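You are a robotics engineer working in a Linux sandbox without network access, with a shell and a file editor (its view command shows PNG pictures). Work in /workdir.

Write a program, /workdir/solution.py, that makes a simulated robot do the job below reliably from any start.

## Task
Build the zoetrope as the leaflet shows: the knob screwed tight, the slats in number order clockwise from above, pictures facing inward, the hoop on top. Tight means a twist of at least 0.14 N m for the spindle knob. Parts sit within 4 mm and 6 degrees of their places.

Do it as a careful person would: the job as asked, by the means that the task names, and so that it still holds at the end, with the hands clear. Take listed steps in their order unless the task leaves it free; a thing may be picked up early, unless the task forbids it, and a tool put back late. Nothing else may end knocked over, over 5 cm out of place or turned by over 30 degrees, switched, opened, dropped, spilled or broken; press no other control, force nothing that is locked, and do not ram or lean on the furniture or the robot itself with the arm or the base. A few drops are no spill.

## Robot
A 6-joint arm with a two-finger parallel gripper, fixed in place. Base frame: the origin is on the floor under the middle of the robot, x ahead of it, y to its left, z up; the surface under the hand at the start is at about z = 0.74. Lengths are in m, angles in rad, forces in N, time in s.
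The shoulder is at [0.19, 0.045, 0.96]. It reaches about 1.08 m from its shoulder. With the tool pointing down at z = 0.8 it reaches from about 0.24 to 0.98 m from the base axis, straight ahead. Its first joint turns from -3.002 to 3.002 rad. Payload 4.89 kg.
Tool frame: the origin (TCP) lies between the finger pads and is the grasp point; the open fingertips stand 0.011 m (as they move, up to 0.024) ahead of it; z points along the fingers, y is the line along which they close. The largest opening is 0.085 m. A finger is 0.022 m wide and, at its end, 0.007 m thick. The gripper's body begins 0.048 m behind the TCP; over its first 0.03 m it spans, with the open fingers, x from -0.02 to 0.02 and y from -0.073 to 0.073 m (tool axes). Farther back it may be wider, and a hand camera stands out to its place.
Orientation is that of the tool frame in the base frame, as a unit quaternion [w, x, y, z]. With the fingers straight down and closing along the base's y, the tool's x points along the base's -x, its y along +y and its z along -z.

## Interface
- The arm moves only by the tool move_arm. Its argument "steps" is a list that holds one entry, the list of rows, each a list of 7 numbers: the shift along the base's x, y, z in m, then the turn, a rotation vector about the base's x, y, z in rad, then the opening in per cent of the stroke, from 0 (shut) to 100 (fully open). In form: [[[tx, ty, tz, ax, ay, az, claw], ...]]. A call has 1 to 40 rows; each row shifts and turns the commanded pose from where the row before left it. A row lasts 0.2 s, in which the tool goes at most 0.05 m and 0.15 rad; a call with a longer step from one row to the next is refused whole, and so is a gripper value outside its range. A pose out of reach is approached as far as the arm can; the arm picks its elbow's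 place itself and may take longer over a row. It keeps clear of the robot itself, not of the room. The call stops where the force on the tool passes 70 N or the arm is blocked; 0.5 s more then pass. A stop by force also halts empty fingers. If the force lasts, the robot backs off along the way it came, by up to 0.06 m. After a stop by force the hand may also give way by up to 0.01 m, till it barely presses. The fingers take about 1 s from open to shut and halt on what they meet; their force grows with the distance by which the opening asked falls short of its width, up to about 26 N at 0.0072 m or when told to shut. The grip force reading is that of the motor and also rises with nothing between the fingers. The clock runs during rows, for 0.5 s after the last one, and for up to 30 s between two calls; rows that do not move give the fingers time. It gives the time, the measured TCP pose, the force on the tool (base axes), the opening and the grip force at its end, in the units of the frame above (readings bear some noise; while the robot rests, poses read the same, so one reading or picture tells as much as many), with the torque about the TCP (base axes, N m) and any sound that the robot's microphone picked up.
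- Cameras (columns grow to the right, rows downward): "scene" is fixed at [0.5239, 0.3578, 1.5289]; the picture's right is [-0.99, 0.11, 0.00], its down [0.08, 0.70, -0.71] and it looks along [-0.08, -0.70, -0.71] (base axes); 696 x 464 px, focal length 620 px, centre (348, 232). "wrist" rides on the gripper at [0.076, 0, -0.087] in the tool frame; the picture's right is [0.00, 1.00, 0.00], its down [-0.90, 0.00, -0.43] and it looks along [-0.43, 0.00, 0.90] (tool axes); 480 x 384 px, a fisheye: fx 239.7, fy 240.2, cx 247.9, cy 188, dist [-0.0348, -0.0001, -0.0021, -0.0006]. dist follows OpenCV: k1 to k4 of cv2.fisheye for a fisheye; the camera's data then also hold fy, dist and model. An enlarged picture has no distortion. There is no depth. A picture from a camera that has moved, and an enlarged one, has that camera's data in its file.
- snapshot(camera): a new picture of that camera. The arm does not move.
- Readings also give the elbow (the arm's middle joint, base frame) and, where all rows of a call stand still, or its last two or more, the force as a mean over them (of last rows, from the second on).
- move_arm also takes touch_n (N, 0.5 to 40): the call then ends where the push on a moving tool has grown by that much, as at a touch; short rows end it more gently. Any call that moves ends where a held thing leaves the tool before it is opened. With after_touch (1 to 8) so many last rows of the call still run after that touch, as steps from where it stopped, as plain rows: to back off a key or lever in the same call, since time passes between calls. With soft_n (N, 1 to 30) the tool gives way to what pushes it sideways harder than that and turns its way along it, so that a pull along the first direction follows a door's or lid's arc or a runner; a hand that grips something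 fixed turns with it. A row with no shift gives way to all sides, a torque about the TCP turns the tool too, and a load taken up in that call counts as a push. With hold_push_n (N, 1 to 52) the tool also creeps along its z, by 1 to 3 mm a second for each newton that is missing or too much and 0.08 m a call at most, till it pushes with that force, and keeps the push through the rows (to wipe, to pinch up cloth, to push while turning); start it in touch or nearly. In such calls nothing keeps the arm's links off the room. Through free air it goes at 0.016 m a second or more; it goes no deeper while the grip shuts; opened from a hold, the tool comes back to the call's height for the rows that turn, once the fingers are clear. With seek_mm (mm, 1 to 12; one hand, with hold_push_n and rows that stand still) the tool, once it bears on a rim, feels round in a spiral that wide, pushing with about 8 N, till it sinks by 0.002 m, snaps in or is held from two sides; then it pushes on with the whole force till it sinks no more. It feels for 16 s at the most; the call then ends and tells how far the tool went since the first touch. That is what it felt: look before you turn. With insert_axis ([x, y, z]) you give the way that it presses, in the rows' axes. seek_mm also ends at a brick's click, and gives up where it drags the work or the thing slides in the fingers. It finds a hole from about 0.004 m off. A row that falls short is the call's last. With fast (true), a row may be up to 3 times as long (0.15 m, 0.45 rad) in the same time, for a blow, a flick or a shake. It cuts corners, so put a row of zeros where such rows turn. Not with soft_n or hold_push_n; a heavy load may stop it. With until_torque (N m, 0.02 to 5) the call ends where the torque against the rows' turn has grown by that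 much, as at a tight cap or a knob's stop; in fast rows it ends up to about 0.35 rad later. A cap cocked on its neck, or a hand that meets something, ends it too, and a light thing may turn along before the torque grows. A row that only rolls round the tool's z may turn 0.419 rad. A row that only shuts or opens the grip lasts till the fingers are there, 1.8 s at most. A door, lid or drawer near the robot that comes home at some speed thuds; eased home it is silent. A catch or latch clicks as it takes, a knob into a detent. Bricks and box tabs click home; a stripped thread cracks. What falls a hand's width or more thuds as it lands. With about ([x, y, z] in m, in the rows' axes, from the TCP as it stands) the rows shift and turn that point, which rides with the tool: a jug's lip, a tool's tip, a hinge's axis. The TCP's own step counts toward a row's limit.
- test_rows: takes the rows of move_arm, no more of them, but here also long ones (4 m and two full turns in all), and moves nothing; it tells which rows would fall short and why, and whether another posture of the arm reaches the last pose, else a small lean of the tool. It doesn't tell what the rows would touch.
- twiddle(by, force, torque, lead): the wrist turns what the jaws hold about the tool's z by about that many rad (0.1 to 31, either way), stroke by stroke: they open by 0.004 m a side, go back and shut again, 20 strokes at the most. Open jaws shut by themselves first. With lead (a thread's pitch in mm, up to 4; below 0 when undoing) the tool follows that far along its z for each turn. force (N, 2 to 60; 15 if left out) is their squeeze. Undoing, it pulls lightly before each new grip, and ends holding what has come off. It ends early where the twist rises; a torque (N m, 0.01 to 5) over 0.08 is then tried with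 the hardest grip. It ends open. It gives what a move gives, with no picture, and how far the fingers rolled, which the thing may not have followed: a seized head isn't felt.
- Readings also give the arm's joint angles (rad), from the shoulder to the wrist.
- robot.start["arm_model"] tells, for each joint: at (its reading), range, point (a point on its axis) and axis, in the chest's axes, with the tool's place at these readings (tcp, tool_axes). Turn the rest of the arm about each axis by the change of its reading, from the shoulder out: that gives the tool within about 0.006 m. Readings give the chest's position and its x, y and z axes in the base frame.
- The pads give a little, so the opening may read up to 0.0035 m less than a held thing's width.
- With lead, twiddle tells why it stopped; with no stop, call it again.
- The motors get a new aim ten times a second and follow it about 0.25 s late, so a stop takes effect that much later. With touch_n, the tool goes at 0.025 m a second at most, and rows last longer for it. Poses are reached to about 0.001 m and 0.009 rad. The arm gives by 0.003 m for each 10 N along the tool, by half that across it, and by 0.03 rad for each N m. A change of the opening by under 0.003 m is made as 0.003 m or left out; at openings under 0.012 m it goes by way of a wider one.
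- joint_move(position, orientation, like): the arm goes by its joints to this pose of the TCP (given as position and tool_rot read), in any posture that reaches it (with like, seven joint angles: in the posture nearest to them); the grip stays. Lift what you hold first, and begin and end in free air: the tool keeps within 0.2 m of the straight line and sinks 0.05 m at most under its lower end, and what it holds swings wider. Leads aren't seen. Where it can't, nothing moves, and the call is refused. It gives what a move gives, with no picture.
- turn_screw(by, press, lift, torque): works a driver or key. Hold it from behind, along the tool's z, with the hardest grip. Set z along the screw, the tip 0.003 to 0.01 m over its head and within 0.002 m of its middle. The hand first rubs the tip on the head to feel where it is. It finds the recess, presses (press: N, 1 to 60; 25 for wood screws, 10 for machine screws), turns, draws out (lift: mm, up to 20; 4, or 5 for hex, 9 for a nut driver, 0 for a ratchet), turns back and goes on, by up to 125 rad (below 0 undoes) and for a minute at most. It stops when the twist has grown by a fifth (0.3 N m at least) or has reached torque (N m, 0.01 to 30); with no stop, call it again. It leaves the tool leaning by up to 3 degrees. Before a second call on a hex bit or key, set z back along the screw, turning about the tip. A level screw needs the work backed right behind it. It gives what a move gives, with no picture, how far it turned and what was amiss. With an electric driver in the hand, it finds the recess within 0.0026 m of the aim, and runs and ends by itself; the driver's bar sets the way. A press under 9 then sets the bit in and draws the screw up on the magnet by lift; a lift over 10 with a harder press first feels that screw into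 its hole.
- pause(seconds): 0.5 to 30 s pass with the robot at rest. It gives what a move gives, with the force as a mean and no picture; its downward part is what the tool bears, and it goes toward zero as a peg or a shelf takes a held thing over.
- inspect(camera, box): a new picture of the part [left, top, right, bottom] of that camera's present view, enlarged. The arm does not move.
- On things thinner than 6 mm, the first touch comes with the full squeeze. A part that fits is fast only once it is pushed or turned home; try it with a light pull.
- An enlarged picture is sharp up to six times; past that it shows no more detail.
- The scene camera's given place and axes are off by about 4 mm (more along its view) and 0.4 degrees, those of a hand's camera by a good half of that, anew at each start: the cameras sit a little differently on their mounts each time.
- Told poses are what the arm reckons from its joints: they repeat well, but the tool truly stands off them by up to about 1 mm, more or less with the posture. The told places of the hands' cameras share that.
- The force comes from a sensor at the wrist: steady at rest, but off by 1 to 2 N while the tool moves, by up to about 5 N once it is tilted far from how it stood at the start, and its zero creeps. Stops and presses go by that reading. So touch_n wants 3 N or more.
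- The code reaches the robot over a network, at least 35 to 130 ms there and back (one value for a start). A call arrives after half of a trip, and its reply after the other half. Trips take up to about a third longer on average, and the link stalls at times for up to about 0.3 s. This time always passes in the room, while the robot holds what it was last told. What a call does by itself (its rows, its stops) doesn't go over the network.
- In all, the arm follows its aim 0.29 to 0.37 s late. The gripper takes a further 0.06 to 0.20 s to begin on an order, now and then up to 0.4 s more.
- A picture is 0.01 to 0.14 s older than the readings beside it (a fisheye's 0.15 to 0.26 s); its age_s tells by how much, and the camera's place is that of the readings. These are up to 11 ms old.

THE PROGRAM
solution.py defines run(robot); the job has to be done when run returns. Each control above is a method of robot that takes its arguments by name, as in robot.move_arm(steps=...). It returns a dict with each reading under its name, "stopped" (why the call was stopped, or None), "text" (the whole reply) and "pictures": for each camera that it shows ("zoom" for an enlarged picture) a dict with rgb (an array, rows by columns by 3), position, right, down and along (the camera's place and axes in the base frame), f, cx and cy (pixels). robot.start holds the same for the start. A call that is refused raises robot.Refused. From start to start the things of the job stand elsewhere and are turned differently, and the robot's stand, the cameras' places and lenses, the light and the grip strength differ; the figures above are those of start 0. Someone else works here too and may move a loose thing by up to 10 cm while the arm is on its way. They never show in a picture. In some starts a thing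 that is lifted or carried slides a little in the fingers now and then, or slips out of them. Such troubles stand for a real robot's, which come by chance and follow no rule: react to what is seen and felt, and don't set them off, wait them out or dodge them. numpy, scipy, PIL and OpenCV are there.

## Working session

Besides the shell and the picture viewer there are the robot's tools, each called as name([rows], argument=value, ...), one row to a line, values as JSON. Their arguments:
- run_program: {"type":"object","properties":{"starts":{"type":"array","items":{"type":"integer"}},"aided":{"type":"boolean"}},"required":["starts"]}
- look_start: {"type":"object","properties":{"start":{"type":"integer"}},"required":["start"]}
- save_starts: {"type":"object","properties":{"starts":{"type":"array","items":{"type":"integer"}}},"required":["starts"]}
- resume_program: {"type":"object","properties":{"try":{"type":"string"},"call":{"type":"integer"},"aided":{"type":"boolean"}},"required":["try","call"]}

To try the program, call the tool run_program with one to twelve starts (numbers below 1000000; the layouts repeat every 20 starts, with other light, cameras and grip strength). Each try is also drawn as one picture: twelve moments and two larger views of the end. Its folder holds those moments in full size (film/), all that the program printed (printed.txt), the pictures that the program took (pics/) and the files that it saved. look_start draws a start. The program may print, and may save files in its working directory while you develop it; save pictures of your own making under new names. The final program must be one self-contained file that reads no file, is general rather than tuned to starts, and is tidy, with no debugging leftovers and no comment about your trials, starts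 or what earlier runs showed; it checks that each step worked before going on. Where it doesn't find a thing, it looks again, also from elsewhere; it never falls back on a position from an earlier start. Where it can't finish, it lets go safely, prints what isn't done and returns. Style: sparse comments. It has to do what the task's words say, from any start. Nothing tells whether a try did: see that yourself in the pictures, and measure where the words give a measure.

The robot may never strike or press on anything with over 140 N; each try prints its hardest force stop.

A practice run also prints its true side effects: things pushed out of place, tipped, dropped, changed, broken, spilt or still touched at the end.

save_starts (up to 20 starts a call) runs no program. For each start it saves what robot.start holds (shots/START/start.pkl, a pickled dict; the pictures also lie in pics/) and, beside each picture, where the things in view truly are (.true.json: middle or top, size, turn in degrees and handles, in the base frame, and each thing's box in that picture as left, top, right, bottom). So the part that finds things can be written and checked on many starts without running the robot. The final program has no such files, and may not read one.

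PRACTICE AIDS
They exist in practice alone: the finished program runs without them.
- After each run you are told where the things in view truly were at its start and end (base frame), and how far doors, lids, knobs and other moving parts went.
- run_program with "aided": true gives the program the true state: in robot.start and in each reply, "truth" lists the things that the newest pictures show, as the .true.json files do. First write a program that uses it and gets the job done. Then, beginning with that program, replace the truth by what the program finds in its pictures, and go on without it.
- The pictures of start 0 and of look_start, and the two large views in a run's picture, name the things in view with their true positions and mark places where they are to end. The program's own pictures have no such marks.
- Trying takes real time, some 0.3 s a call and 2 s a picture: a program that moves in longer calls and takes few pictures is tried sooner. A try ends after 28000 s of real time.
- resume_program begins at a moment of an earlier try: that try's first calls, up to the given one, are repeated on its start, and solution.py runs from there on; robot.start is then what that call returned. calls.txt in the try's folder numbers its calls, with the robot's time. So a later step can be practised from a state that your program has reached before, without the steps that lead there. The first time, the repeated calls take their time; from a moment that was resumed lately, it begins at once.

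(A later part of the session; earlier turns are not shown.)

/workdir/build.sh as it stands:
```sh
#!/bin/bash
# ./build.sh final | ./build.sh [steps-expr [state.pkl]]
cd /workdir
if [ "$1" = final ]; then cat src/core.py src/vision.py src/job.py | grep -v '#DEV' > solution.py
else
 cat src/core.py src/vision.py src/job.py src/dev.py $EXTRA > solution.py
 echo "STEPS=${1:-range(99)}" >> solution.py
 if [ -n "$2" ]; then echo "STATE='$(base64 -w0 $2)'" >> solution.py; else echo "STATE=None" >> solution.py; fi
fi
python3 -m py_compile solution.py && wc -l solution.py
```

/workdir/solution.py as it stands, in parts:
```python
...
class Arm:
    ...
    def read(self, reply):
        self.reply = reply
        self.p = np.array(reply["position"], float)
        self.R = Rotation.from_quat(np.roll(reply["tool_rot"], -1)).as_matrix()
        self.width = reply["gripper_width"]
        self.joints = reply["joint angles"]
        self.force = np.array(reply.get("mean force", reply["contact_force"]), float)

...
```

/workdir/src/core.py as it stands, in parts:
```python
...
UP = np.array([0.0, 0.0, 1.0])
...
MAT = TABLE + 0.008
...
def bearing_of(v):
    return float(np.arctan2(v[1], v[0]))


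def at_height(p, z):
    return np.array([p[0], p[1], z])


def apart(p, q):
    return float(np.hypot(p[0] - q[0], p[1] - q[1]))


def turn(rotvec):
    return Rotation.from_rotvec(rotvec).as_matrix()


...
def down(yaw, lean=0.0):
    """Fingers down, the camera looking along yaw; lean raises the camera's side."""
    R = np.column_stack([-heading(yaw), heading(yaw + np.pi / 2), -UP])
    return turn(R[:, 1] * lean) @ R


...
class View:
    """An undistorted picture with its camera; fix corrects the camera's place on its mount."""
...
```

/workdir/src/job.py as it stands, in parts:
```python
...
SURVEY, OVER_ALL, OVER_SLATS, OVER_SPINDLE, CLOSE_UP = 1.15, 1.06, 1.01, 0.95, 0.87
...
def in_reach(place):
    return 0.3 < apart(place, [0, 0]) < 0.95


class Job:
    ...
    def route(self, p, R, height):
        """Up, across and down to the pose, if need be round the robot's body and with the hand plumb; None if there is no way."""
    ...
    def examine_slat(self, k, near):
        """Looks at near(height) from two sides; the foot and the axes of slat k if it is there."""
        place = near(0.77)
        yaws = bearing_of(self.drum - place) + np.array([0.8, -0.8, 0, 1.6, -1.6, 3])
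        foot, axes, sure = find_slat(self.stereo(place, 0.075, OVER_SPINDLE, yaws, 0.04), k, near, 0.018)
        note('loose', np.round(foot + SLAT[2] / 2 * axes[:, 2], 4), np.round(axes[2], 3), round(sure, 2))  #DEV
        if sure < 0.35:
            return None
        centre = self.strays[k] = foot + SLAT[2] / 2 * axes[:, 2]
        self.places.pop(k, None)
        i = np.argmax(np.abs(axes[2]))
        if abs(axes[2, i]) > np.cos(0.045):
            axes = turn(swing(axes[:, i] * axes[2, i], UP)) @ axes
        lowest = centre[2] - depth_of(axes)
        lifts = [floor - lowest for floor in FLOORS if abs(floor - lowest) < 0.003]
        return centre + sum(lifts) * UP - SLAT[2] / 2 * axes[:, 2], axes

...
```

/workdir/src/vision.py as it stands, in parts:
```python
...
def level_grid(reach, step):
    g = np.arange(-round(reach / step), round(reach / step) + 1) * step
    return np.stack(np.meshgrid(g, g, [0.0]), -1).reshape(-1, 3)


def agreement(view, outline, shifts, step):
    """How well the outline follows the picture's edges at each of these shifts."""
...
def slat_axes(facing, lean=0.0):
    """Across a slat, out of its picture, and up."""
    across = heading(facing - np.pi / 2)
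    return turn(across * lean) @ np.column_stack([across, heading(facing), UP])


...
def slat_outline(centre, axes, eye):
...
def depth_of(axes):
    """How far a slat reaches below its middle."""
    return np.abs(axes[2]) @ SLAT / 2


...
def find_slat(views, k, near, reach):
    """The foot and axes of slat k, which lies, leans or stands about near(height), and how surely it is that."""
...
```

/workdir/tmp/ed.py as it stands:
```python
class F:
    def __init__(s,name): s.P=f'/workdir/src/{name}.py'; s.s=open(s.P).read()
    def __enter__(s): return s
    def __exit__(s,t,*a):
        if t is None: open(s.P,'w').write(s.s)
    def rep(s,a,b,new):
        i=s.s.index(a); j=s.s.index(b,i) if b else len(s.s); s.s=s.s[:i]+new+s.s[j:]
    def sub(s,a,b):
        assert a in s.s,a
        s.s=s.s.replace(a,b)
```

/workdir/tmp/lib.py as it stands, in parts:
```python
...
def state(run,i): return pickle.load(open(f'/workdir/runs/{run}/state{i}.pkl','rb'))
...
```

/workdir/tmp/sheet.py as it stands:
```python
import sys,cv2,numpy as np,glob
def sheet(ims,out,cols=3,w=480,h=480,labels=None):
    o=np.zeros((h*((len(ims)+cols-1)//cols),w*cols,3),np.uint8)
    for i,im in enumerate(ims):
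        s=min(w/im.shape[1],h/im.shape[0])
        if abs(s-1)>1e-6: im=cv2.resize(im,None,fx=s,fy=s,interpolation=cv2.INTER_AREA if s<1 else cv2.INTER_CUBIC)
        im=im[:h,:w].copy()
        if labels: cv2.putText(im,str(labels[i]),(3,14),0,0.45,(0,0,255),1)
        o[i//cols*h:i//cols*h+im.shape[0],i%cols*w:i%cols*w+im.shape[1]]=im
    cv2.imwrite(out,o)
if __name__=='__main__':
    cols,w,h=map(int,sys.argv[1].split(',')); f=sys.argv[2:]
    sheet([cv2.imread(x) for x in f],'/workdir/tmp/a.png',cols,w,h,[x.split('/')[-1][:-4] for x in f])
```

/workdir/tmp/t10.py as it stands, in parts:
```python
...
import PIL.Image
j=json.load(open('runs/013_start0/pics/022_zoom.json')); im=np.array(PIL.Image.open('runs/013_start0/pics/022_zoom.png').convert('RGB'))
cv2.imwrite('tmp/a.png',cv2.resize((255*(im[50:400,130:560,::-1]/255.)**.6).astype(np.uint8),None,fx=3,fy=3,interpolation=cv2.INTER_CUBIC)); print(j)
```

View /workdir/tmp/a.png

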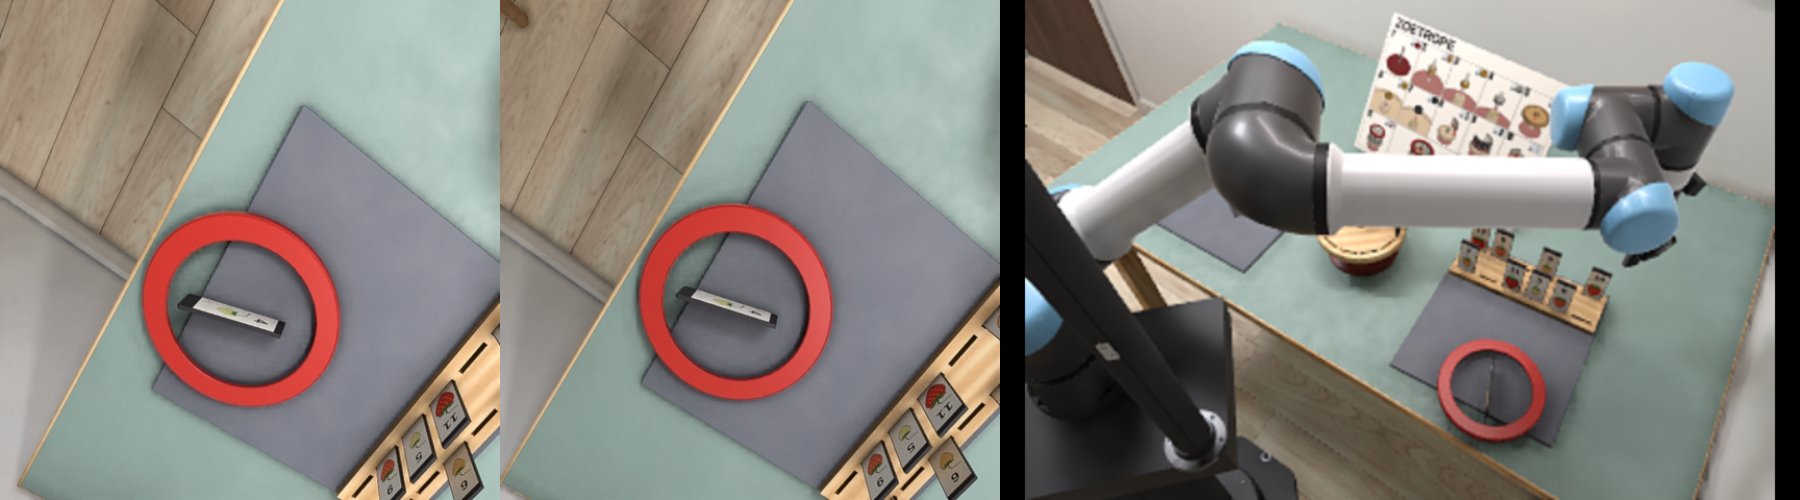

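```bash
cd /workdir/tmp; cat > t4.py <<'E'
from lib import *
note=lambda *a:None
d=state('052_start129',11)
def load(n):
    f=f'../runs/052_start129/pics/{n}_zoom'; j=json.load(open(f+'.json')); j['rgb']=np.array(PIL.Image.open(f+'.png').convert('RGB')); return View(j,d['fix'])
true=np.array([-0.089,-0.626,0.765])
def spots2(view, near, reach):
    shifts = level_grid(reach, 0.004); centre=at_height(near,MAT)
    poses=[axes for a in np.arange(24)*np.pi/24 for axes in (slat_axes(a,np.pi/2),slat_axes(a)@turn([0,np.pi/2,0]))]
    scores = np.max([agreement(view, slat_outline(centre+(depth_of(axes)-.002)*UP, axes, view.p), shifts, 0.004) for axes in poses], 0)
    field = scores.reshape(round(len(scores) ** 0.5), -1)
    peaks = np.flatnonzero(field == cv2.dilate(field, np.ones((13, 13))))
    return centre + shifts[peaks[np.argsort(-scores[peaks])]]
for n in (562,616,710):
    v=load(n)
    for fn in (slat_spots,spots2):
        t=time.time(); s=fn(v,d['hoop'],0.22)[:8]; print(n,[round(apart(p,true),3) for p in s],round(time.time()-t,1))
        p=min(s,key=lambda p:apart(p,true)); t=time.time(); r=find_slat([v],3,partial(v.onto,p),0.012); print(np.round(r[0]+.045*r[1][:,2],3),np.round(r[1][2],2),round(r[2],2),round(time.time()-t,1))
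E
python3 t4.py; sed -n 395,425p ../src/vision.py
```

```text
562 [0.179, 0.121, 0.131, 0.108, 0.049, 0.216, 0.224, 0.103] 0.9
[-0.12  -0.663  0.791] [ 0.23 -0.49 -0.84] 0.34 0.9
562 [0.095, 0.185, 0.187, 0.201, 0.161, 0.161, 0.002, 0.086] 1.8
[-0.092 -0.625  0.759] [-0.99  0.11  0.03] 0.63 0.8
616 [0.108, 0.231, 0.219, 0.131, 0.216, 0.251, 0.104, 0.267] 0.9
[-0.138 -0.54   0.849] [-0.23  0.75  0.62] 0.19 0.9
616 [0.107, 0.09, 0.156, 0.191, 0.205, 0.136, 0.002, 0.259] 1.8
[-0.063 -0.613  0.843] [-1.   -0.02 -0.05] 0.22 0.9
710 [0.108, 0.231, 0.219, 0.131, 0.216, 0.015, 0.103, 0.104] 1.0
[-0.09  -0.624  0.762] [-0.99  0.1   0.05] 0.43 0.9
710 [0.092, 0.103, 0.205, 0.147, 0.187, 0.192, 0.136, 0.002] 1.8
[-0.091 -0.625  0.757] [-0.99  0.11  0.02] 0.48 0.8
def numeral(number):
    """A number as the slats show it, at 2 pixels a millimetre."""
    digits = []
    for digit in str(number):
        cells = np.array([[c == "#" for c in row.split()[int(digit)]] for row in DIGITS], np.float32)
        digits.append(cv2.resize(cells, (16, 24)))
    text = np.hstack([np.pad(d, ((3, 3), (1, 2))) for d in digits])
    margin = (46 - text.shape[1]) // 2
    return cv2.GaussianBlur(np.pad(text, ((0, 0), (margin, 46 - text.shape[1] - margin))), (0, 0), 1.6)


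DIGITS = """
.####. ..##.. .####. .####. ...##. ###### .####. ###### .####. .####.
##..## ####.. ##..## ##..## ..###. ##.... ##..#. ....## ##..## ##..##
##..## ..##.. ....## ....## .#.##. ##.... ##.... ...##. ##..## ##..##
##..## ..##.. ...##. ..###. .#.##. #####. #####. ...##. .####. ##..##
##..## ..##.. ..##.. ...##. #..##. ....## ##..## ..##.. .####. .#####
##..## ..##.. .##... ....## ###### ....## ##..## ..##.. ##..## ....##
##..## ..##.. ##.... ##..## ...##. ##..## ##..## .##... ##..## .#..##
.####. ###### ###### .####. ...##. .####. .####. .##... .####. .####.
""".strip().splitlines()


def number_scores(view, foot, axes):
    """How well the print on the side of a slat that is seen matches each of the numbers 1 to 12."""
    side = 1 if (view.p - foot) @ axes[:, 1] > 0 else -1
    size, height = (1.0, 0.0675) if side > 0 else (1.36, 0.0595)
    x, z = np.meshgrid(np.arange(27, -28, -1) * 0.0005 * size * side, height + np.arange(23, -23, -1) * 0.0005 * size)
    ink = -side * view.sample(view.pixel(foot + np.stack([x, np.full_like(x, side * SLAT[1] / 2), z], -1) @ axes.T)).mean(-1)
    ink, *numerals = [a - cv2.GaussianBlur(a, (0, 0), 4) for a in [ink] + [numeral(n) for n in range(1, 13)]]
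    return np.array([cv2.matchTemplate(ink, n, cv2.TM_CCOEFF_NORMED).max() for n in numerals])
```

```bash
cd /workdir/tmp; grep -h ' loose ' ../runs/0[2-5]*/notes.txt | awk '{v=$NF; if (v>0.3 && v<0.58) print}' | sed 's/  */ /g' | cut -c1-90; cat > e.py <<'E'
from ed import F
with F('vision') as f:
    f.sub("""    scores = np.max([agreement(view, slat_outline(centre, slat_axes(a, np.pi / 2), view.p), shifts, 0.004) for a in np.arange(24) * np.pi / 24], 0)
""","""    poses = [axes for a in np.arange(24) * np.pi / 24 for axes in lying_axes(a)]
    scores = np.max([agreement(view, slat_outline(centre + (depth_of(axes) - 0.002) * UP, axes, view.p), shifts, 0.004) for axes in poses], 0)
""")
    f.sub("def slat_spots(",'''def lying_axes(facing):
    """A slat that lies flat, and one on its long edge."""
    return slat_axes(facing, np.pi / 2), slat_axes(facing) @ turn([0, np.pi / 2, 0])


def slat_spots(''')
    f.sub("(slat_axes(a), slat_axes(a, np.pi / 2), slat_axes(a) @ turn([0, np.pi / 2, 0]))","(slat_axes(a), *lying_axes(a))")
with F('job') as f:
    f.sub("""            for spot in slat_spots(view, tile, 0.22)[:8]:
                if not found and in_reach(spot) and find_slat([view], k, partial(view.onto, spot), 0.012)[2] > 0.45:
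                    found = self.examine_slat(k, partial(view.onto, spot))
""","""            for spot in slat_spots(view, tile, 0.22)[:14]:
                near, above = partial(view.onto, spot), (at_height(spot, OVER_SPINDLE), down(bearing_of(spot)))
                if not found and find_slat([view], k, near, 0.012)[2] > 0.42 and self.route(*above, OVER_SPINDLE):
                    found = self.examine_slat(k, near)
""")
    f.sub("sorted(filter(in_reach, grid), key","sorted((p for p in grid if 0.3 < apart(p, [0, 0]) < 0.95), key")
    f.sub('''def in_reach(place):
    return 0.3 < apart(place, [0, 0]) < 0.95


''','')
E
python3 e.py
```

```text
[c73 p8] loose [ 0.2564 -0.6193 0.75 ] [-0.002 -0.986 -0.166] 0.54
[c178 p17] loose [ 0.2182 -0.5417 0.7473] [-0.064 -0.997 0.036] 0.51
[c73 p8] loose [ 0.0647 -0.7431 0.7605] [ 0.082 -0.969 -0.234] 0.55
[c6 p2] loose [ 0.1389 -0.6822 0.7619] [ 0.086 -0.964 -0.251] 0.55
[c63 p9] loose [ 0.1368 -0.6781 0.7622] [ 0.141 -0.967 -0.211] 0.45
[c6 p2] loose [ 0.1386 -0.6821 0.7622] [ 0.073 -0.963 -0.26 ] 0.49
[c6 p2] loose [ 0.1386 -0.6821 0.7622] [ 0.073 -0.963 -0.26 ] 0.49
[c142 p10] loose [ 0.5379 -0.2649 0.7647] [ 1. -0.01 -0.001] 0.55
[c258 p55] loose [ 0.1249 -0.5662 0.7475] [ 0.076 -0.994 -0.08 ] 0.55
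[c685 p110] loose [ 0.2498 -0.5626 0.7458] [-0.232 -0.973 0.021] 0.4
[c711 p116] loose [ 0.2499 -0.5632 0.7454] [-0.245 -0.969 0.015] 0.44
[c737 p122] loose [ 0.25 -0.5642 0.7453] [-0.231 -0.973 0.017] 0.45
[c763 p128] loose [ 0.2502 -0.5656 0.7456] [-0.219 -0.975 0.02 ] 0.45
[c1262 p240] loose [ 0.2522 -0.5678 0.7416] [-0.043 -0.999 0.016] 0.48
[c381 p63] loose [ 0.2439 -0.6319 0.7417] [ 0.024 -1. -0.001] 0.54
[c396 p65] loose [ 0.2431 -0.6293 0.743 ] [ 0.045 -0.999 -0.017] 0.55
[c640 p66] loose [ 0.2307 -0.5584 0.7465] [-0.271 -0.963 0.012] 0.45
[c666 p72] loose [ 0.2288 -0.5583 0.7461] [-0.261 -0.965 0.009] 0.44
[c490 p78] loose [ 0.1051 -0.5518 0.7491] [-0.006 -0.99 -0.144] 0.57
[c313 p41] loose [ 0.0053 -0.8106 0.7407] [-0.961 -0.274 0.025] 0.31
[c560 p86] loose [ 0.0059 -0.81 0.7411] [-0.962 -0.272 0.019] 0.33
```

```bash
cd /workdir; sed -i 's/if sure < 0.35:/if sure < 0.37:/' src/job.py; ./build.sh final; python3 - <<'E'
import re,ast
s=open('/workdir/solution.py').read(); t=ast.parse(s)
names=[n.name for n in ast.walk(t) if isinstance(n,(ast.FunctionDef,ast.ClassDef))]
for n in t.body:
    if isinstance(n,ast.Assign): names+=[x.id for x in ast.walk(n.targets[0]) if isinstance(x,ast.Name)]
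    if isinstance(n,(ast.Import,ast.ImportFrom)): names+=[(a.asname or a.name) for a in n.names]
print([n for n in set(names) if len(re.findall(r'\b'+n+r'\b',s))<2])
# locals assigned but never read
for f in ast.walk(t):
    if isinstance(f,ast.FunctionDef):
        st={x.id for x in ast.walk(f) if isinstance(x,ast.Name) and isinstance(x.ctx,ast.Store)}|{a.arg for a in f.args.args}
        ld={x.id for x in ast.walk(f) if isinstance(x,ast.Name) and isinstance(x.ctx,ast.Load)}
        if st-ld-{'_','self'}: print(f.name,st-ld-{'_','self'})
print(max(map(len,s.splitlines())), sum(len(l)>140 for l in s.splitlines()))
import builtins
allst={x.id for x in ast.walk(t) if isinstance(x,ast.Name) and isinstance(x.ctx,ast.Store)}|set(names)|{a.arg for f in ast.walk(t) if isinstance(f,(ast.FunctionDef,ast.Lambda)) for a in f.args.args+[z for z in (f.args.vararg,f.args.kwarg) if z]+f.args.kwonlyargs}
print({x.id for x in ast.walk(t) if isinstance(x,ast.Name)}-allst-set(dir(builtins)))
E
grep -n '#' solution.py | grep -v '##\|"#"' | cut -c1-160; cp solution.py tmp/final_v2.py
```

```text
1859 solution.py
['run']
149 11
{'trouble'}
15:# face and hole: the radii of a ring's upper edges; upper and lower: its edges' heights from its middle;
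16:# depth: how far past its middle the fingertips go; enough: the share of its outline that shows it on the spindle.
292:# Outlines are (points, tangents, seen); seen from the camera, a shape lies left of its tangents.
594:# Radius, lightness and two tones against the table's: what is usual and by how much it varies.
874:# Points on the hand, its camera and the wrist, in the tool frame.
879:# The same more densely, with the fingers shut: layers from back to front and to both sides.
904:    # Moving and looking
1010:    # Gripping
1074:    # Finding things
1236:    # The spindle
1408:    # The slats
1773:    # The hoop
```

run_program(starts=[80,97])

```text
start 80: the program ran to its end; ended at 766 s after 503 calls; force stops 0; side effects: none; picture: runs/053_start80/film.png
truly, at the start (base frame, m): wooden column middle [0.549, -0.38, 0.755], turned -127.0 degrees; brass collar middle [0.753, -0.141, 0.752], turned -176.0 degrees; ball bearing middle [0.761, -0.24, 0.752], turned 136.0 degrees; drum floor middle [0.548, -0.173, 0.762], turned -135.0 degrees; brass collar middle [0.336, -0.291, 0.744], turned -70.0 degrees; picture slat middle [0.286, -0.683, 0.793], turned -128.0 degrees; picture slat middle [0.27, -0.613, 0.793], turned -128.0 degrees; picture slat middle [0.231, -0.754, 0.793], turned -128.0 degrees; picture slat middle [0.16, -0.756, 0.793], turned -128.0 degrees; picture slat middle [0.215, -0.685, 0.793], turned -128.0 degrees; picture slat middle [0.258, -0.718, 0.793], turned -128.0 degrees; picture slat middle [0.297, -0.578, 0.793], turned -128.0 degrees; picture slat middle [0.313, -0.647, 0.793], turned -128.0 degrees; picture slat middle [0.187, -0.72, 0.793], turned -128.0 degrees; picture slat middle [0.203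, -0.79, 0.793], turned -128.0 degrees; picture slat middle [0.242, -0.649, 0.793], turned -128.0 degrees
truly, at the end (base frame, m): brass collar middle [0.403, -0.41, 0.838], turned 122.0 degrees; drum floor middle [0.403, -0.411, 0.819], turned 164.0 degrees; picture slat middle [0.332, -0.428, 0.854], turned 104.0 degrees; picture slat middle [0.333, -0.391, 0.854], turned 74.0 degrees; picture slat middle [0.351, -0.358, 0.854], turned 44.0 degrees; picture slat middle [0.385, -0.341, 0.854], turned 14.0 degrees; picture slat middle [0.423, -0.341, 0.854], turned -16.0 degrees; picture slat middle [0.456, -0.359, 0.854], turned -46.0 degrees; picture slat middle [0.475, -0.393, 0.854], turned -76.0 degrees; picture slat middle [0.473, -0.43, 0.854], turned -106.0 degrees; picture slat middle [0.455, -0.464, 0.854], turned -135.0 degrees; picture slat middle [0.421, -0.482, 0.854], turned -166.0 degrees; picture slat middle [0.384, -0.481, 0.854], turned 164.0 degrees; picture slat middle [0.35, -0.462, 0.854], turned 134.0 degrees; top hoop middle [0.403, -0.411, 0.898], turned -42.0 degrees; spindle knob middle [0.402, -0.41, 0.851], turned 70.0 degrees
The zoetrope is built.

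start 97: the program ran to its end; ended at 919 s after 779 calls; force stops 0; side effects: none; picture: runs/053_start97/film.png
truly, at the start (base frame, m): wooden column middle [0.793, -0.305, 0.755], turned 29.0 degrees; brass collar middle [0.59, -0.179, 0.752], turned -42.0 degrees; ball bearing middle [0.647, -0.309, 0.751], turned -180.0 degrees; drum floor middle [0.434, -0.232, 0.762], turned -133.0 degrees; brass collar middle [0.506, -0.44, 0.752], turned -132.0 degrees; picture slat middle [0.168, -0.726, 0.793], turned -140.0 degrees; picture slat middle [0.167, -0.655, 0.793], turned -140.0 degrees; picture slat middle [0.099, -0.784, 0.793], turned -140.0 degrees; picture slat middle [0.029, -0.77, 0.793], turned -140.0 degrees; picture slat middle [0.098, -0.713, 0.793], turned -140.0 degrees; picture slat middle [0.134, -0.755, 0.793], turned -140.0 degrees; picture slat middle [0.202, -0.626, 0.793], turned -140.0 degrees; picture slat middle [0.203, -0.697, 0.793], turned -140.0 degrees; picture slat middle [0.064, -0.742, 0.793], turned -140.0 degrees; picture slat middle [0.065, -0.813, 0.793], turned -140.0 degrees; picture slat middle [0.133, -0.684, 0.793], turned -140.0 degrees
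truly, at the end (base frame, m): drum floor middle [0.297, -0.446, 0.819], turned 165.0 degrees; brass collar middle [0.297, -0.446, 0.838], turned 158.0 degrees; picture slat middle [0.226, -0.465, 0.854], turned 105.0 degrees; picture slat middle [0.228, -0.427, 0.854], turned 75.0 degrees; picture slat middle [0.245, -0.393, 0.854], turned 45.0 degrees; picture slat middle [0.279, -0.374, 0.854], turned 15.0 degrees; picture slat middle [0.317, -0.374, 0.854], turned -15.0 degrees; picture slat middle [0.35, -0.394, 0.854], turned -45.0 degrees; picture slat middle [0.369, -0.427, 0.854], turned -75.0 degrees; picture slat middle [0.369, -0.465, 0.854], turned -105.0 degrees; picture slat middle [0.35, -0.498, 0.854], turned -135.0 degrees; picture slat middle [0.317, -0.517, 0.854], turned -165.0 degrees; picture slat middle [0.278, -0.517, 0.854], turned 165.0 degrees; picture slat middle [0.245, -0.498, 0.854], turned 135.0 degrees; top hoop middle [0.298, -0.447, 0.898], turned 52.0 degrees; spindle knob middle [0.297, -0.446, 0.851], turned -152.0 degrees
Trouble with the column: the fingers did not close on it as they should
Trouble with slat 3: stopped in row 11: the held thing left the tool; the commanded pose is now the measured one
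Trouble with the hoop: stopped in row 6: the held thing left the tool; the commanded pose is now the measured one
The zoetrope is built.
```

View /workdir/runs/053_start97/film.png

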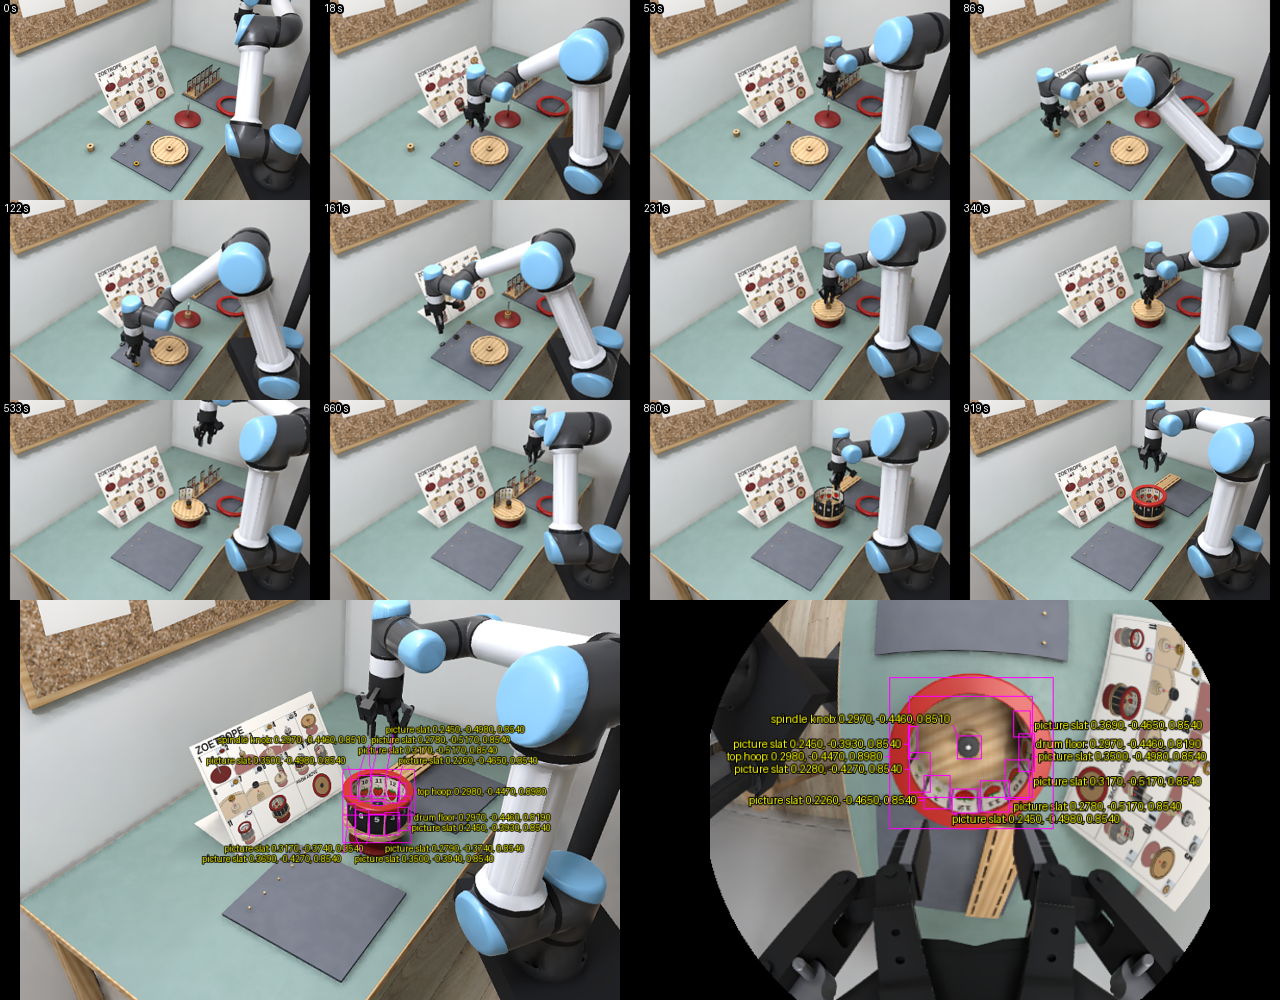

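```bash
cd /workdir; grep -n twiddle runs/053_start*/calls.txt
```

```text
runs/053_start80/calls.txt:172:172 289.2 s twiddle
runs/053_start80/calls.txt:173:173 353.7 s twiddle
runs/053_start80/calls.txt:174:174 380.0 s twiddle
runs/053_start97/calls.txt:213:213 340.2 s twiddle
runs/053_start97/calls.txt:214:214 403.8 s twiddle
runs/053_start97/calls.txt:215:215 429.8 s twiddle
```

run_program(starts=[81,82,86,89])

```text
start 81: the program ran to its end; ended at 759 s after 510 calls; force stops 0; side effects: none; picture: runs/054_start81/film.png
truly, at the start (base frame, m): wooden column middle [0.348, -0.243, 0.755], turned 8.0 degrees; brass collar middle [0.754, -0.174, 0.752], turned 43.0 degrees; ball bearing middle [0.689, -0.29, 0.752], turned -150.0 degrees; drum floor middle [0.61, -0.115, 0.762], turned 42.0 degrees; brass collar middle [0.548, -0.303, 0.752], turned -29.0 degrees; picture slat middle [0.284, -0.694, 0.793], turned -141.0 degrees; picture slat middle [0.284, -0.623, 0.793], turned -141.0 degrees; picture slat middle [0.214, -0.751, 0.793], turned -141.0 degrees; picture slat middle [0.145, -0.737, 0.793], turned -141.0 degrees; picture slat middle [0.214, -0.68, 0.793], turned -141.0 degrees; picture slat middle [0.249, -0.722, 0.793], turned -141.0 degrees; picture slat middle [0.318, -0.594, 0.793], turned -141.0 degrees; picture slat middle [0.319, -0.665, 0.793], turned -141.0 degrees; picture slat middle [0.179, -0.708, 0.793], turned -141.0 degrees; picture slat middle [0.18, -0.779, 0.793], turned -141.0 degrees; picture slat middle [0.249, -0.651, 0.793], turned -141.0 degrees
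truly, at the end (base frame, m): brass collar middle [0.404, -0.41, 0.838], turned -9.0 degrees; drum floor middle [0.403, -0.41, 0.819], turned -44.0 degrees; picture slat middle [0.333, -0.43, 0.854], turned 106.0 degrees; picture slat middle [0.332, -0.392, 0.854], turned 76.0 degrees; picture slat middle [0.35, -0.358, 0.854], turned 46.0 degrees; picture slat middle [0.383, -0.338, 0.854], turned 16.0 degrees; picture slat middle [0.421, -0.338, 0.854], turned -14.0 degrees; picture slat middle [0.455, -0.356, 0.854], turned -44.0 degrees; picture slat middle [0.475, -0.389, 0.854], turned -74.0 degrees; picture slat middle [0.475, -0.428, 0.854], turned -103.0 degrees; picture slat middle [0.457, -0.461, 0.854], turned -134.0 degrees; picture slat middle [0.424, -0.481, 0.854], turned -163.0 degrees; picture slat middle [0.386, -0.482, 0.854], turned 166.0 degrees; picture slat middle [0.352, -0.463, 0.854], turned 136.0 degrees; top hoop middle [0.404, -0.41, 0.898], turned 100.0 degrees; spindle knob middle [0.403, -0.41, 0.851], turned 37.0 degrees
The zoetrope is built.

start 82: the program ran to its end; ended at 3034 s after 1157 calls; force stops 0; side effects: none; picture: runs/054_start82/film.png
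truly, at the start (base frame, m): wooden column middle [0.69, -0.049, 0.755], turned -160.0 degrees; brass collar middle [0.643, -0.266, 0.752], turned 128.0 degrees; ball bearing middle [0.691, -0.358, 0.744], turned 62.0 degrees; drum floor middle [0.513, -0.209, 0.762], turned -135.0 degrees; brass collar middle [0.78, -0.222, 0.75], turned -7.0 degrees; picture slat middle [0.24, -0.726, 0.793], turned -137.0 degrees; picture slat middle [0.236, -0.655, 0.793], turned -137.0 degrees; picture slat middle [0.174, -0.788, 0.793], turned -137.0 degrees; picture slat middle [0.104, -0.778, 0.793], turned -137.0 degrees; picture slat middle [0.17, -0.717, 0.793], turned -137.0 degrees; picture slat middle [0.207, -0.757, 0.793], turned -137.0 degrees; picture slat middle [0.269, -0.625, 0.793], turned -137.0 degrees; picture slat middle [0.273, -0.696, 0.793], turned -137.0 degrees; picture slat middle [0.137, -0.747, 0.793], turned -137.0 degrees; picture slat middle [0.141, -0.818, 0.793], turned -137.0 degrees; picture slat middle [0.203, -0.686, 0.793], turned -137.0 degrees
truly, at the end (base frame, m): brass collar middle [0.368, -0.446, 0.838], turned 69.0 degrees; drum floor middle [0.367, -0.445, 0.819], turned 164.0 degrees; picture slat middle [0.294, -0.464, 0.854], turned 104.0 degrees; picture slat middle [0.296, -0.425, 0.854], turned 74.0 degrees; picture slat middle [0.315, -0.391, 0.854], turned 44.0 degrees; picture slat middle [0.35, -0.373, 0.854], turned 14.0 degrees; picture slat middle [0.388, -0.374, 0.854], turned -16.0 degrees; picture slat middle [0.421, -0.394, 0.854], turned -46.0 degrees; picture slat middle [0.439, -0.428, 0.854], turned -76.0 degrees; picture slat middle [0.439, -0.465, 0.854], turned -106.0 degrees; picture slat middle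 [0.419, -0.498, 0.854], turned -136.0 degrees; picture slat middle [0.385, -0.516, 0.854], turned -166.0 degrees; picture slat middle [0.347, -0.517, 0.854], turned 165.0 degrees; picture slat middle [0.28, -0.69, 0.779], turned 135.0 degrees; top hoop middle [0.024, -0.581, 0.755], turned -70.0 degrees; spindle knob middle [0.368, -0.445, 0.851], turned 119.0 degrees
Trouble with slat 8: it is not seen to stand in its slot
Trouble with slat 12: stopped in row 3: the held thing left the tool; the commanded pose is now the measured one
Trouble with slat 12: it is not to be seen
Trouble with slat 12: it is not to be seen
Trouble with slat 12: it is not to be seen
Trouble with slat 12: it is not to be seen
Trouble with slat 12: it is not to be seen
Trouble with slat 12: it is not to be seen
Trouble with slat 12: it is not to be seen
Trouble with slat 12: it is not to be seen
Trouble with slat 12: it is not to be seen
Trouble with slat 12: it is not to be seen
Trouble with slat 12: it is not to be seen
Trouble with the full round of slats: it is not to be seen
Trouble with the full round of slats: it is not to be seen
Trouble with the full round of slats: it is not to be seen
Trouble with the full round of slats: it is not to be seen
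Trouble with the full round of slats: it is not to be seen
Trouble with the full round of slats: it is not to be seen
Not done: the full round of slats, the hoop

start 86: the program ran to its end; ended at 805 s after 518 calls; force stops 0; side effects: none; picture: runs/054_start86/film.png
truly, at the start (base frame, m): wooden column middle [0.352, -0.306, 0.755], turned 91.0 degrees; brass collar middle [0.705, -0.149, 0.752], turned 153.0 degrees; ball bearing middle [0.755, -0.272, 0.751], turned -130.0 degrees; drum floor middle [0.552, -0.171, 0.762], turned 45.0 degrees; brass collar middle [0.807, -0.186, 0.752], turned -81.0 degrees; picture slat middle [0.28, -0.702, 0.793], turned -136.0 degrees; picture slat middle [0.274, -0.632, 0.793], turned -136.0 degrees; picture slat middle [0.215, -0.765, 0.793], turned -136.0 degrees; picture slat middle [0.144, -0.756, 0.793], turned -136.0 degrees; picture slat middle [0.209, -0.694, 0.793], turned -136.0 degrees; picture slat middle [0.247, -0.734, 0.793], turned -136.0 degrees; picture slat middle [0.307, -0.601, 0.793], turned -136.0 degrees; picture slat middle [0.312, -0.671, 0.793], turned -136.0 degrees; picture slat middle [0.177, -0.725, 0.793], turned -136.0 degrees; picture slat middle [0.182, -0.796, 0.793], turned -136.0 degrees; picture slat middle [0.242, -0.663, 0.793], turned -136.0 degrees
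truly, at the end (base frame, m): brass collar middle [0.402, -0.41, 0.838], turned 90.0 degrees; drum floor middle [0.402, -0.409, 0.819], turned -14.0 degrees; picture slat middle [0.332, -0.429, 0.854], turned 106.0 degrees; picture slat middle [0.331, -0.391, 0.854], turned 76.0 degrees; picture slat middle [0.349, -0.358, 0.854], turned 46.0 degrees; picture slat middle [0.421, -0.337, 0.854], turned -14.0 degrees; picture slat middle [0.454, -0.356, 0.854], turned -44.0 degrees; picture slat middle [0.474, -0.389, 0.854], turned -74.0 degrees; picture slat middle [0.475, -0.427, 0.854], turned -104.0 degrees; picture slat middle [0.456, -0.461, 0.854], turned -134.0 degrees; picture slat middle [0.423, -0.48, 0.854], turned -163.0 degrees; picture slat middle [0.385, -0.481, 0.854], turned 167.0 degrees; picture slat middle [0.351, -0.463, 0.854], turned 136.0 degrees; top hoop middle [0.403, -0.41, 0.898], turned -8.0 degrees; spindle knob middle [0.402, -0.41, 0.851], turned -176.0 degrees; zoetrope foot middle [0.402, -0.41, 0.799], turned -135.0 degrees
The zoetrope is built.

start 89: the program ran to its end; ended at 30 s after 360 calls; force stops 0; side effects: none; picture: runs/054_start89/film.png
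truly, at the start (base frame, m): wooden column middle [0.499, -0.441, 0.763], turned 103.0 degrees; brass collar middle [0.623, -0.247, 0.752], turned -70.0 degrees; ball bearing middle [0.614, -0.408, 0.744], turned -8.0 degrees; drum floor middle [0.439, -0.24, 0.762], turned 49.0 degrees; brass collar middle [0.196, -0.37, 0.744], turned 76.0 degrees; picture slat middle [0.133, -0.762, 0.793], turned -132.0 degrees; picture slat middle [0.122, -0.692, 0.793], turned -132.0 degrees; picture slat middle [0.073, -0.829, 0.793], turned -132.0 degrees; picture slat middle [0.002, -0.826, 0.793], turned -132.0 degrees; picture slat middle [0.062, -0.759, 0.793], turned -132.0 degrees; picture slat middle [0.103, -0.796, 0.793], turned -132.0 degrees; picture slat middle [0.152, -0.658, 0.793], turned -132.0 degrees; picture slat middle [0.163, -0.728, 0.793], turned -132.0 degrees; picture slat middle [0.032, -0.793, 0.793], turned -132.0 degrees; picture slat middle [0.043, -0.863, 0.793], turned -132.0 degrees; picture slat middle [0.092, -0.725, 0.793], turned -132.0 degrees
truly, at the end (base frame, m): wooden column middle [0.499, -0.441, 0.763], turned 103.0 degrees; brass collar middle [0.623, -0.247, 0.752], turned -70.0 degrees; ball bearing middle [0.614, -0.408, 0.744], turned -8.0 degrees; drum floor middle [0.439, -0.24, 0.762], turned 49.0 degrees; brass collar middle [0.196, -0.37, 0.744], turned 76.0 degrees; picture slat middle [0.133, -0.762, 0.793], turned -132.0 degrees; picture slat middle [0.122, -0.692, 0.793], turned -132.0 degrees; picture slat middle [0.073, -0.829, 0.793], turned -132.0 degrees; picture slat middle [0.002, -0.826, 0.793], turned -132.0 degrees; picture slat middle [0.062, -0.759, 0.793], turned -132.0 degrees; picture slat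 middle [0.103, -0.796, 0.793], turned -132.0 degrees; picture slat middle [0.152, -0.658, 0.793], turned -132.0 degrees; picture slat middle [0.163, -0.728, 0.793], turned -132.0 degrees; picture slat middle [0.032, -0.793, 0.793], turned -132.0 degrees; picture slat middle [0.043, -0.863, 0.793], turned -132.0 degrees; picture slat middle [0.092, -0.725, 0.793], turned -132.0 degrees
Trouble with finding the parts: the arm cannot look there
Trouble with finding the parts: the arm cannot look there
Trouble with finding the parts: the arm cannot look there
Trouble with finding the parts: the arm cannot look there
Trouble with finding the parts: the arm cannot look there
Trouble with finding the parts: the arm cannot look there
Not done: finding the parts, the column, the lower collar, the bearing, the drum floor, the upper collar, the knob, reading the slats' numbers, slat 1, slat 2, slat 3, slat 4, slat 5, slat 6, slat 7, slat 8, slat 9, slat 10, slat 11, slat 12, slat 1, slat 2, slat 3, slat 4, slat 5, slat 6, slat 7, slat 8, slat 9, slat 10, slat 11, slat 12, the full round of slats, the hoop
```

```bash
cd /workdir; head -12 runs/054_start89/calls.txt; ls runs/054_start89/pics runs/054_start89/film | head -30; ls runs/054_start82/pics | grep png | sed 's/_zoom.png//' | sort -n | tr '\n' ' ' | cut -c1-900; grep -n -B3 -A3 'held thing' runs/054_start82/calls.txt | head; cd tmp; python3 - <<'E'
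from lib import *
f=sorted(glob.glob('../runs/054_start89/pics/*scene.png'))
ims=[cv2.imread(x) for x in f[:2]]+[cv2.resize(cv2.imread(sorted(glob.glob('../runs/054_start89/film/*'))[-1]),(696,464))]
cv2.imwrite('a.png',np.hstack(ims[1:]))
E
```

```text
1 0.1 s snapshot
2 0.6 s test_rows
3 0.6 s test_rows
4 0.7 s test_rows
5 0.8 s test_rows
6 0.8 s test_rows
7 0.9 s test_rows
8 0.9 s test_rows
9 1.0 s test_rows
10 1.1 s test_rows
11 1.1 s test_rows
12 1.2 s test_rows
runs/054_start89/film:
00_0s.png
01_0s.png
02_0s.png
03_5s.png
04_10s.png
05_15s.png
06_15s.png
07_20s.png
08_25s.png
09_30s.png
10_30s.png
11_30s.png

runs/054_start89/pics:
000_scene.json
000_scene.png
000_wrist.json
000_wrist.png
001_scene.json
001_scene.png
061_scene.json
061_scene.png
121_scene.json
121_scene.png
181_scene.json
181_scene.png
241_scene.json
241_scene.png
301_scene.json
000_scene.png 000_wrist.png 001_scene.png 004 008 011 015 018 020 023 025 028 031 035 037 051 064 067 070 083 095 098 101 114 130 133 143 157 160 162 175 185 188 191 203 223 226 229 232 235 248 255 258 271 278 282 294 306 309 321 333 336 348 360 363 375 387 390 402 410 417 420 433 444 449 452 465 476 479 491 500 503 515 523 527 542 545 548 551 554 558 561 564 568 571 575 578 583 588 591 594 597 600 604 607 610 614 617 620 626 629 632 636 639 642 645 649 652 655 658 664 667 670 673 676 681 684 687 690 694 697 700 703 708 711 715 718 721 724 727 730 733 753 756 759 762 767 770 774 777 780 784 787 790 793 796 800 805 808 811 814 818 821 824 828 831 834 837 842 845 848 851 854 858 861 864 867 870 874 877 880 886 889 892 896 899 902 905 908 911 915 918 923 926 929 932 935 939 942 945 949 952 955 960 963 966 969 972 975 978 981 985 988 991 996 999 1002 1006 1009 1012 1015 1019 1022 1025 1029 1
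```

View /workdir/tmp/a.png

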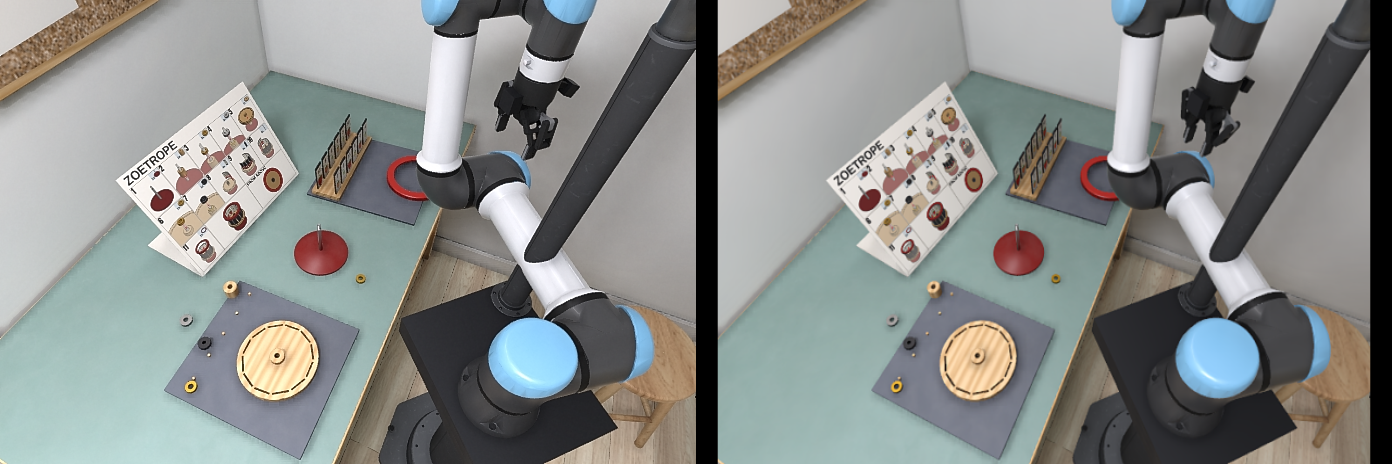

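save_starts(starts=[89,209,229,249,269,289,205,225,215,235,214,217,211,200,201,202,203,204,206,207])

```text
shots/89: start.pkl, pics/000_scene.true.json, pics/000_wrist.true.json
shots/209: start.pkl, pics/000_scene.true.json, pics/000_wrist.true.json
shots/229: start.pkl, pics/000_scene.true.json, pics/000_wrist.true.json
shots/249: start.pkl, pics/000_scene.true.json, pics/000_wrist.true.json
shots/269: start.pkl, pics/000_scene.true.json, pics/000_wrist.true.json
shots/289: start.pkl, pics/000_scene.true.json, pics/000_wrist.true.json
shots/205: start.pkl, pics/000_scene.true.json, pics/000_wrist.true.json
shots/225: start.pkl, pics/000_scene.true.json, pics/000_wrist.true.json
shots/215: start.pkl, pics/000_scene.true.json, pics/000_wrist.true.json
shots/235: start.pkl, pics/000_scene.true.json, pics/000_wrist.true.json
shots/214: start.pkl, pics/000_scene.true.json, pics/000_wrist.true.json
shots/217: start.pkl, pics/000_scene.true.json, pics/000_wrist.true.json
shots/211: start.pkl, pics/000_scene.true.json, pics/000_wrist.true.json
shots/200: start.pkl, pics/000_scene.true.json, pics/000_wrist.true.json
shots/201: start.pkl, pics/000_scene.true.json, pics/000_wrist.true.json
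shots/202: start.pkl, pics/000_scene.true.json, pics/000_wrist.true.json
shots/203: start.pkl, pics/000_scene.true.json, pics/000_wrist.true.json
shots/204: start.pkl, pics/000_scene.true.json, pics/000_wrist.true.json
shots/206: start.pkl, pics/000_scene.true.json, pics/000_wrist.true.json
shots/207: start.pkl, pics/000_scene.true.json, pics/000_wrist.true.json
```

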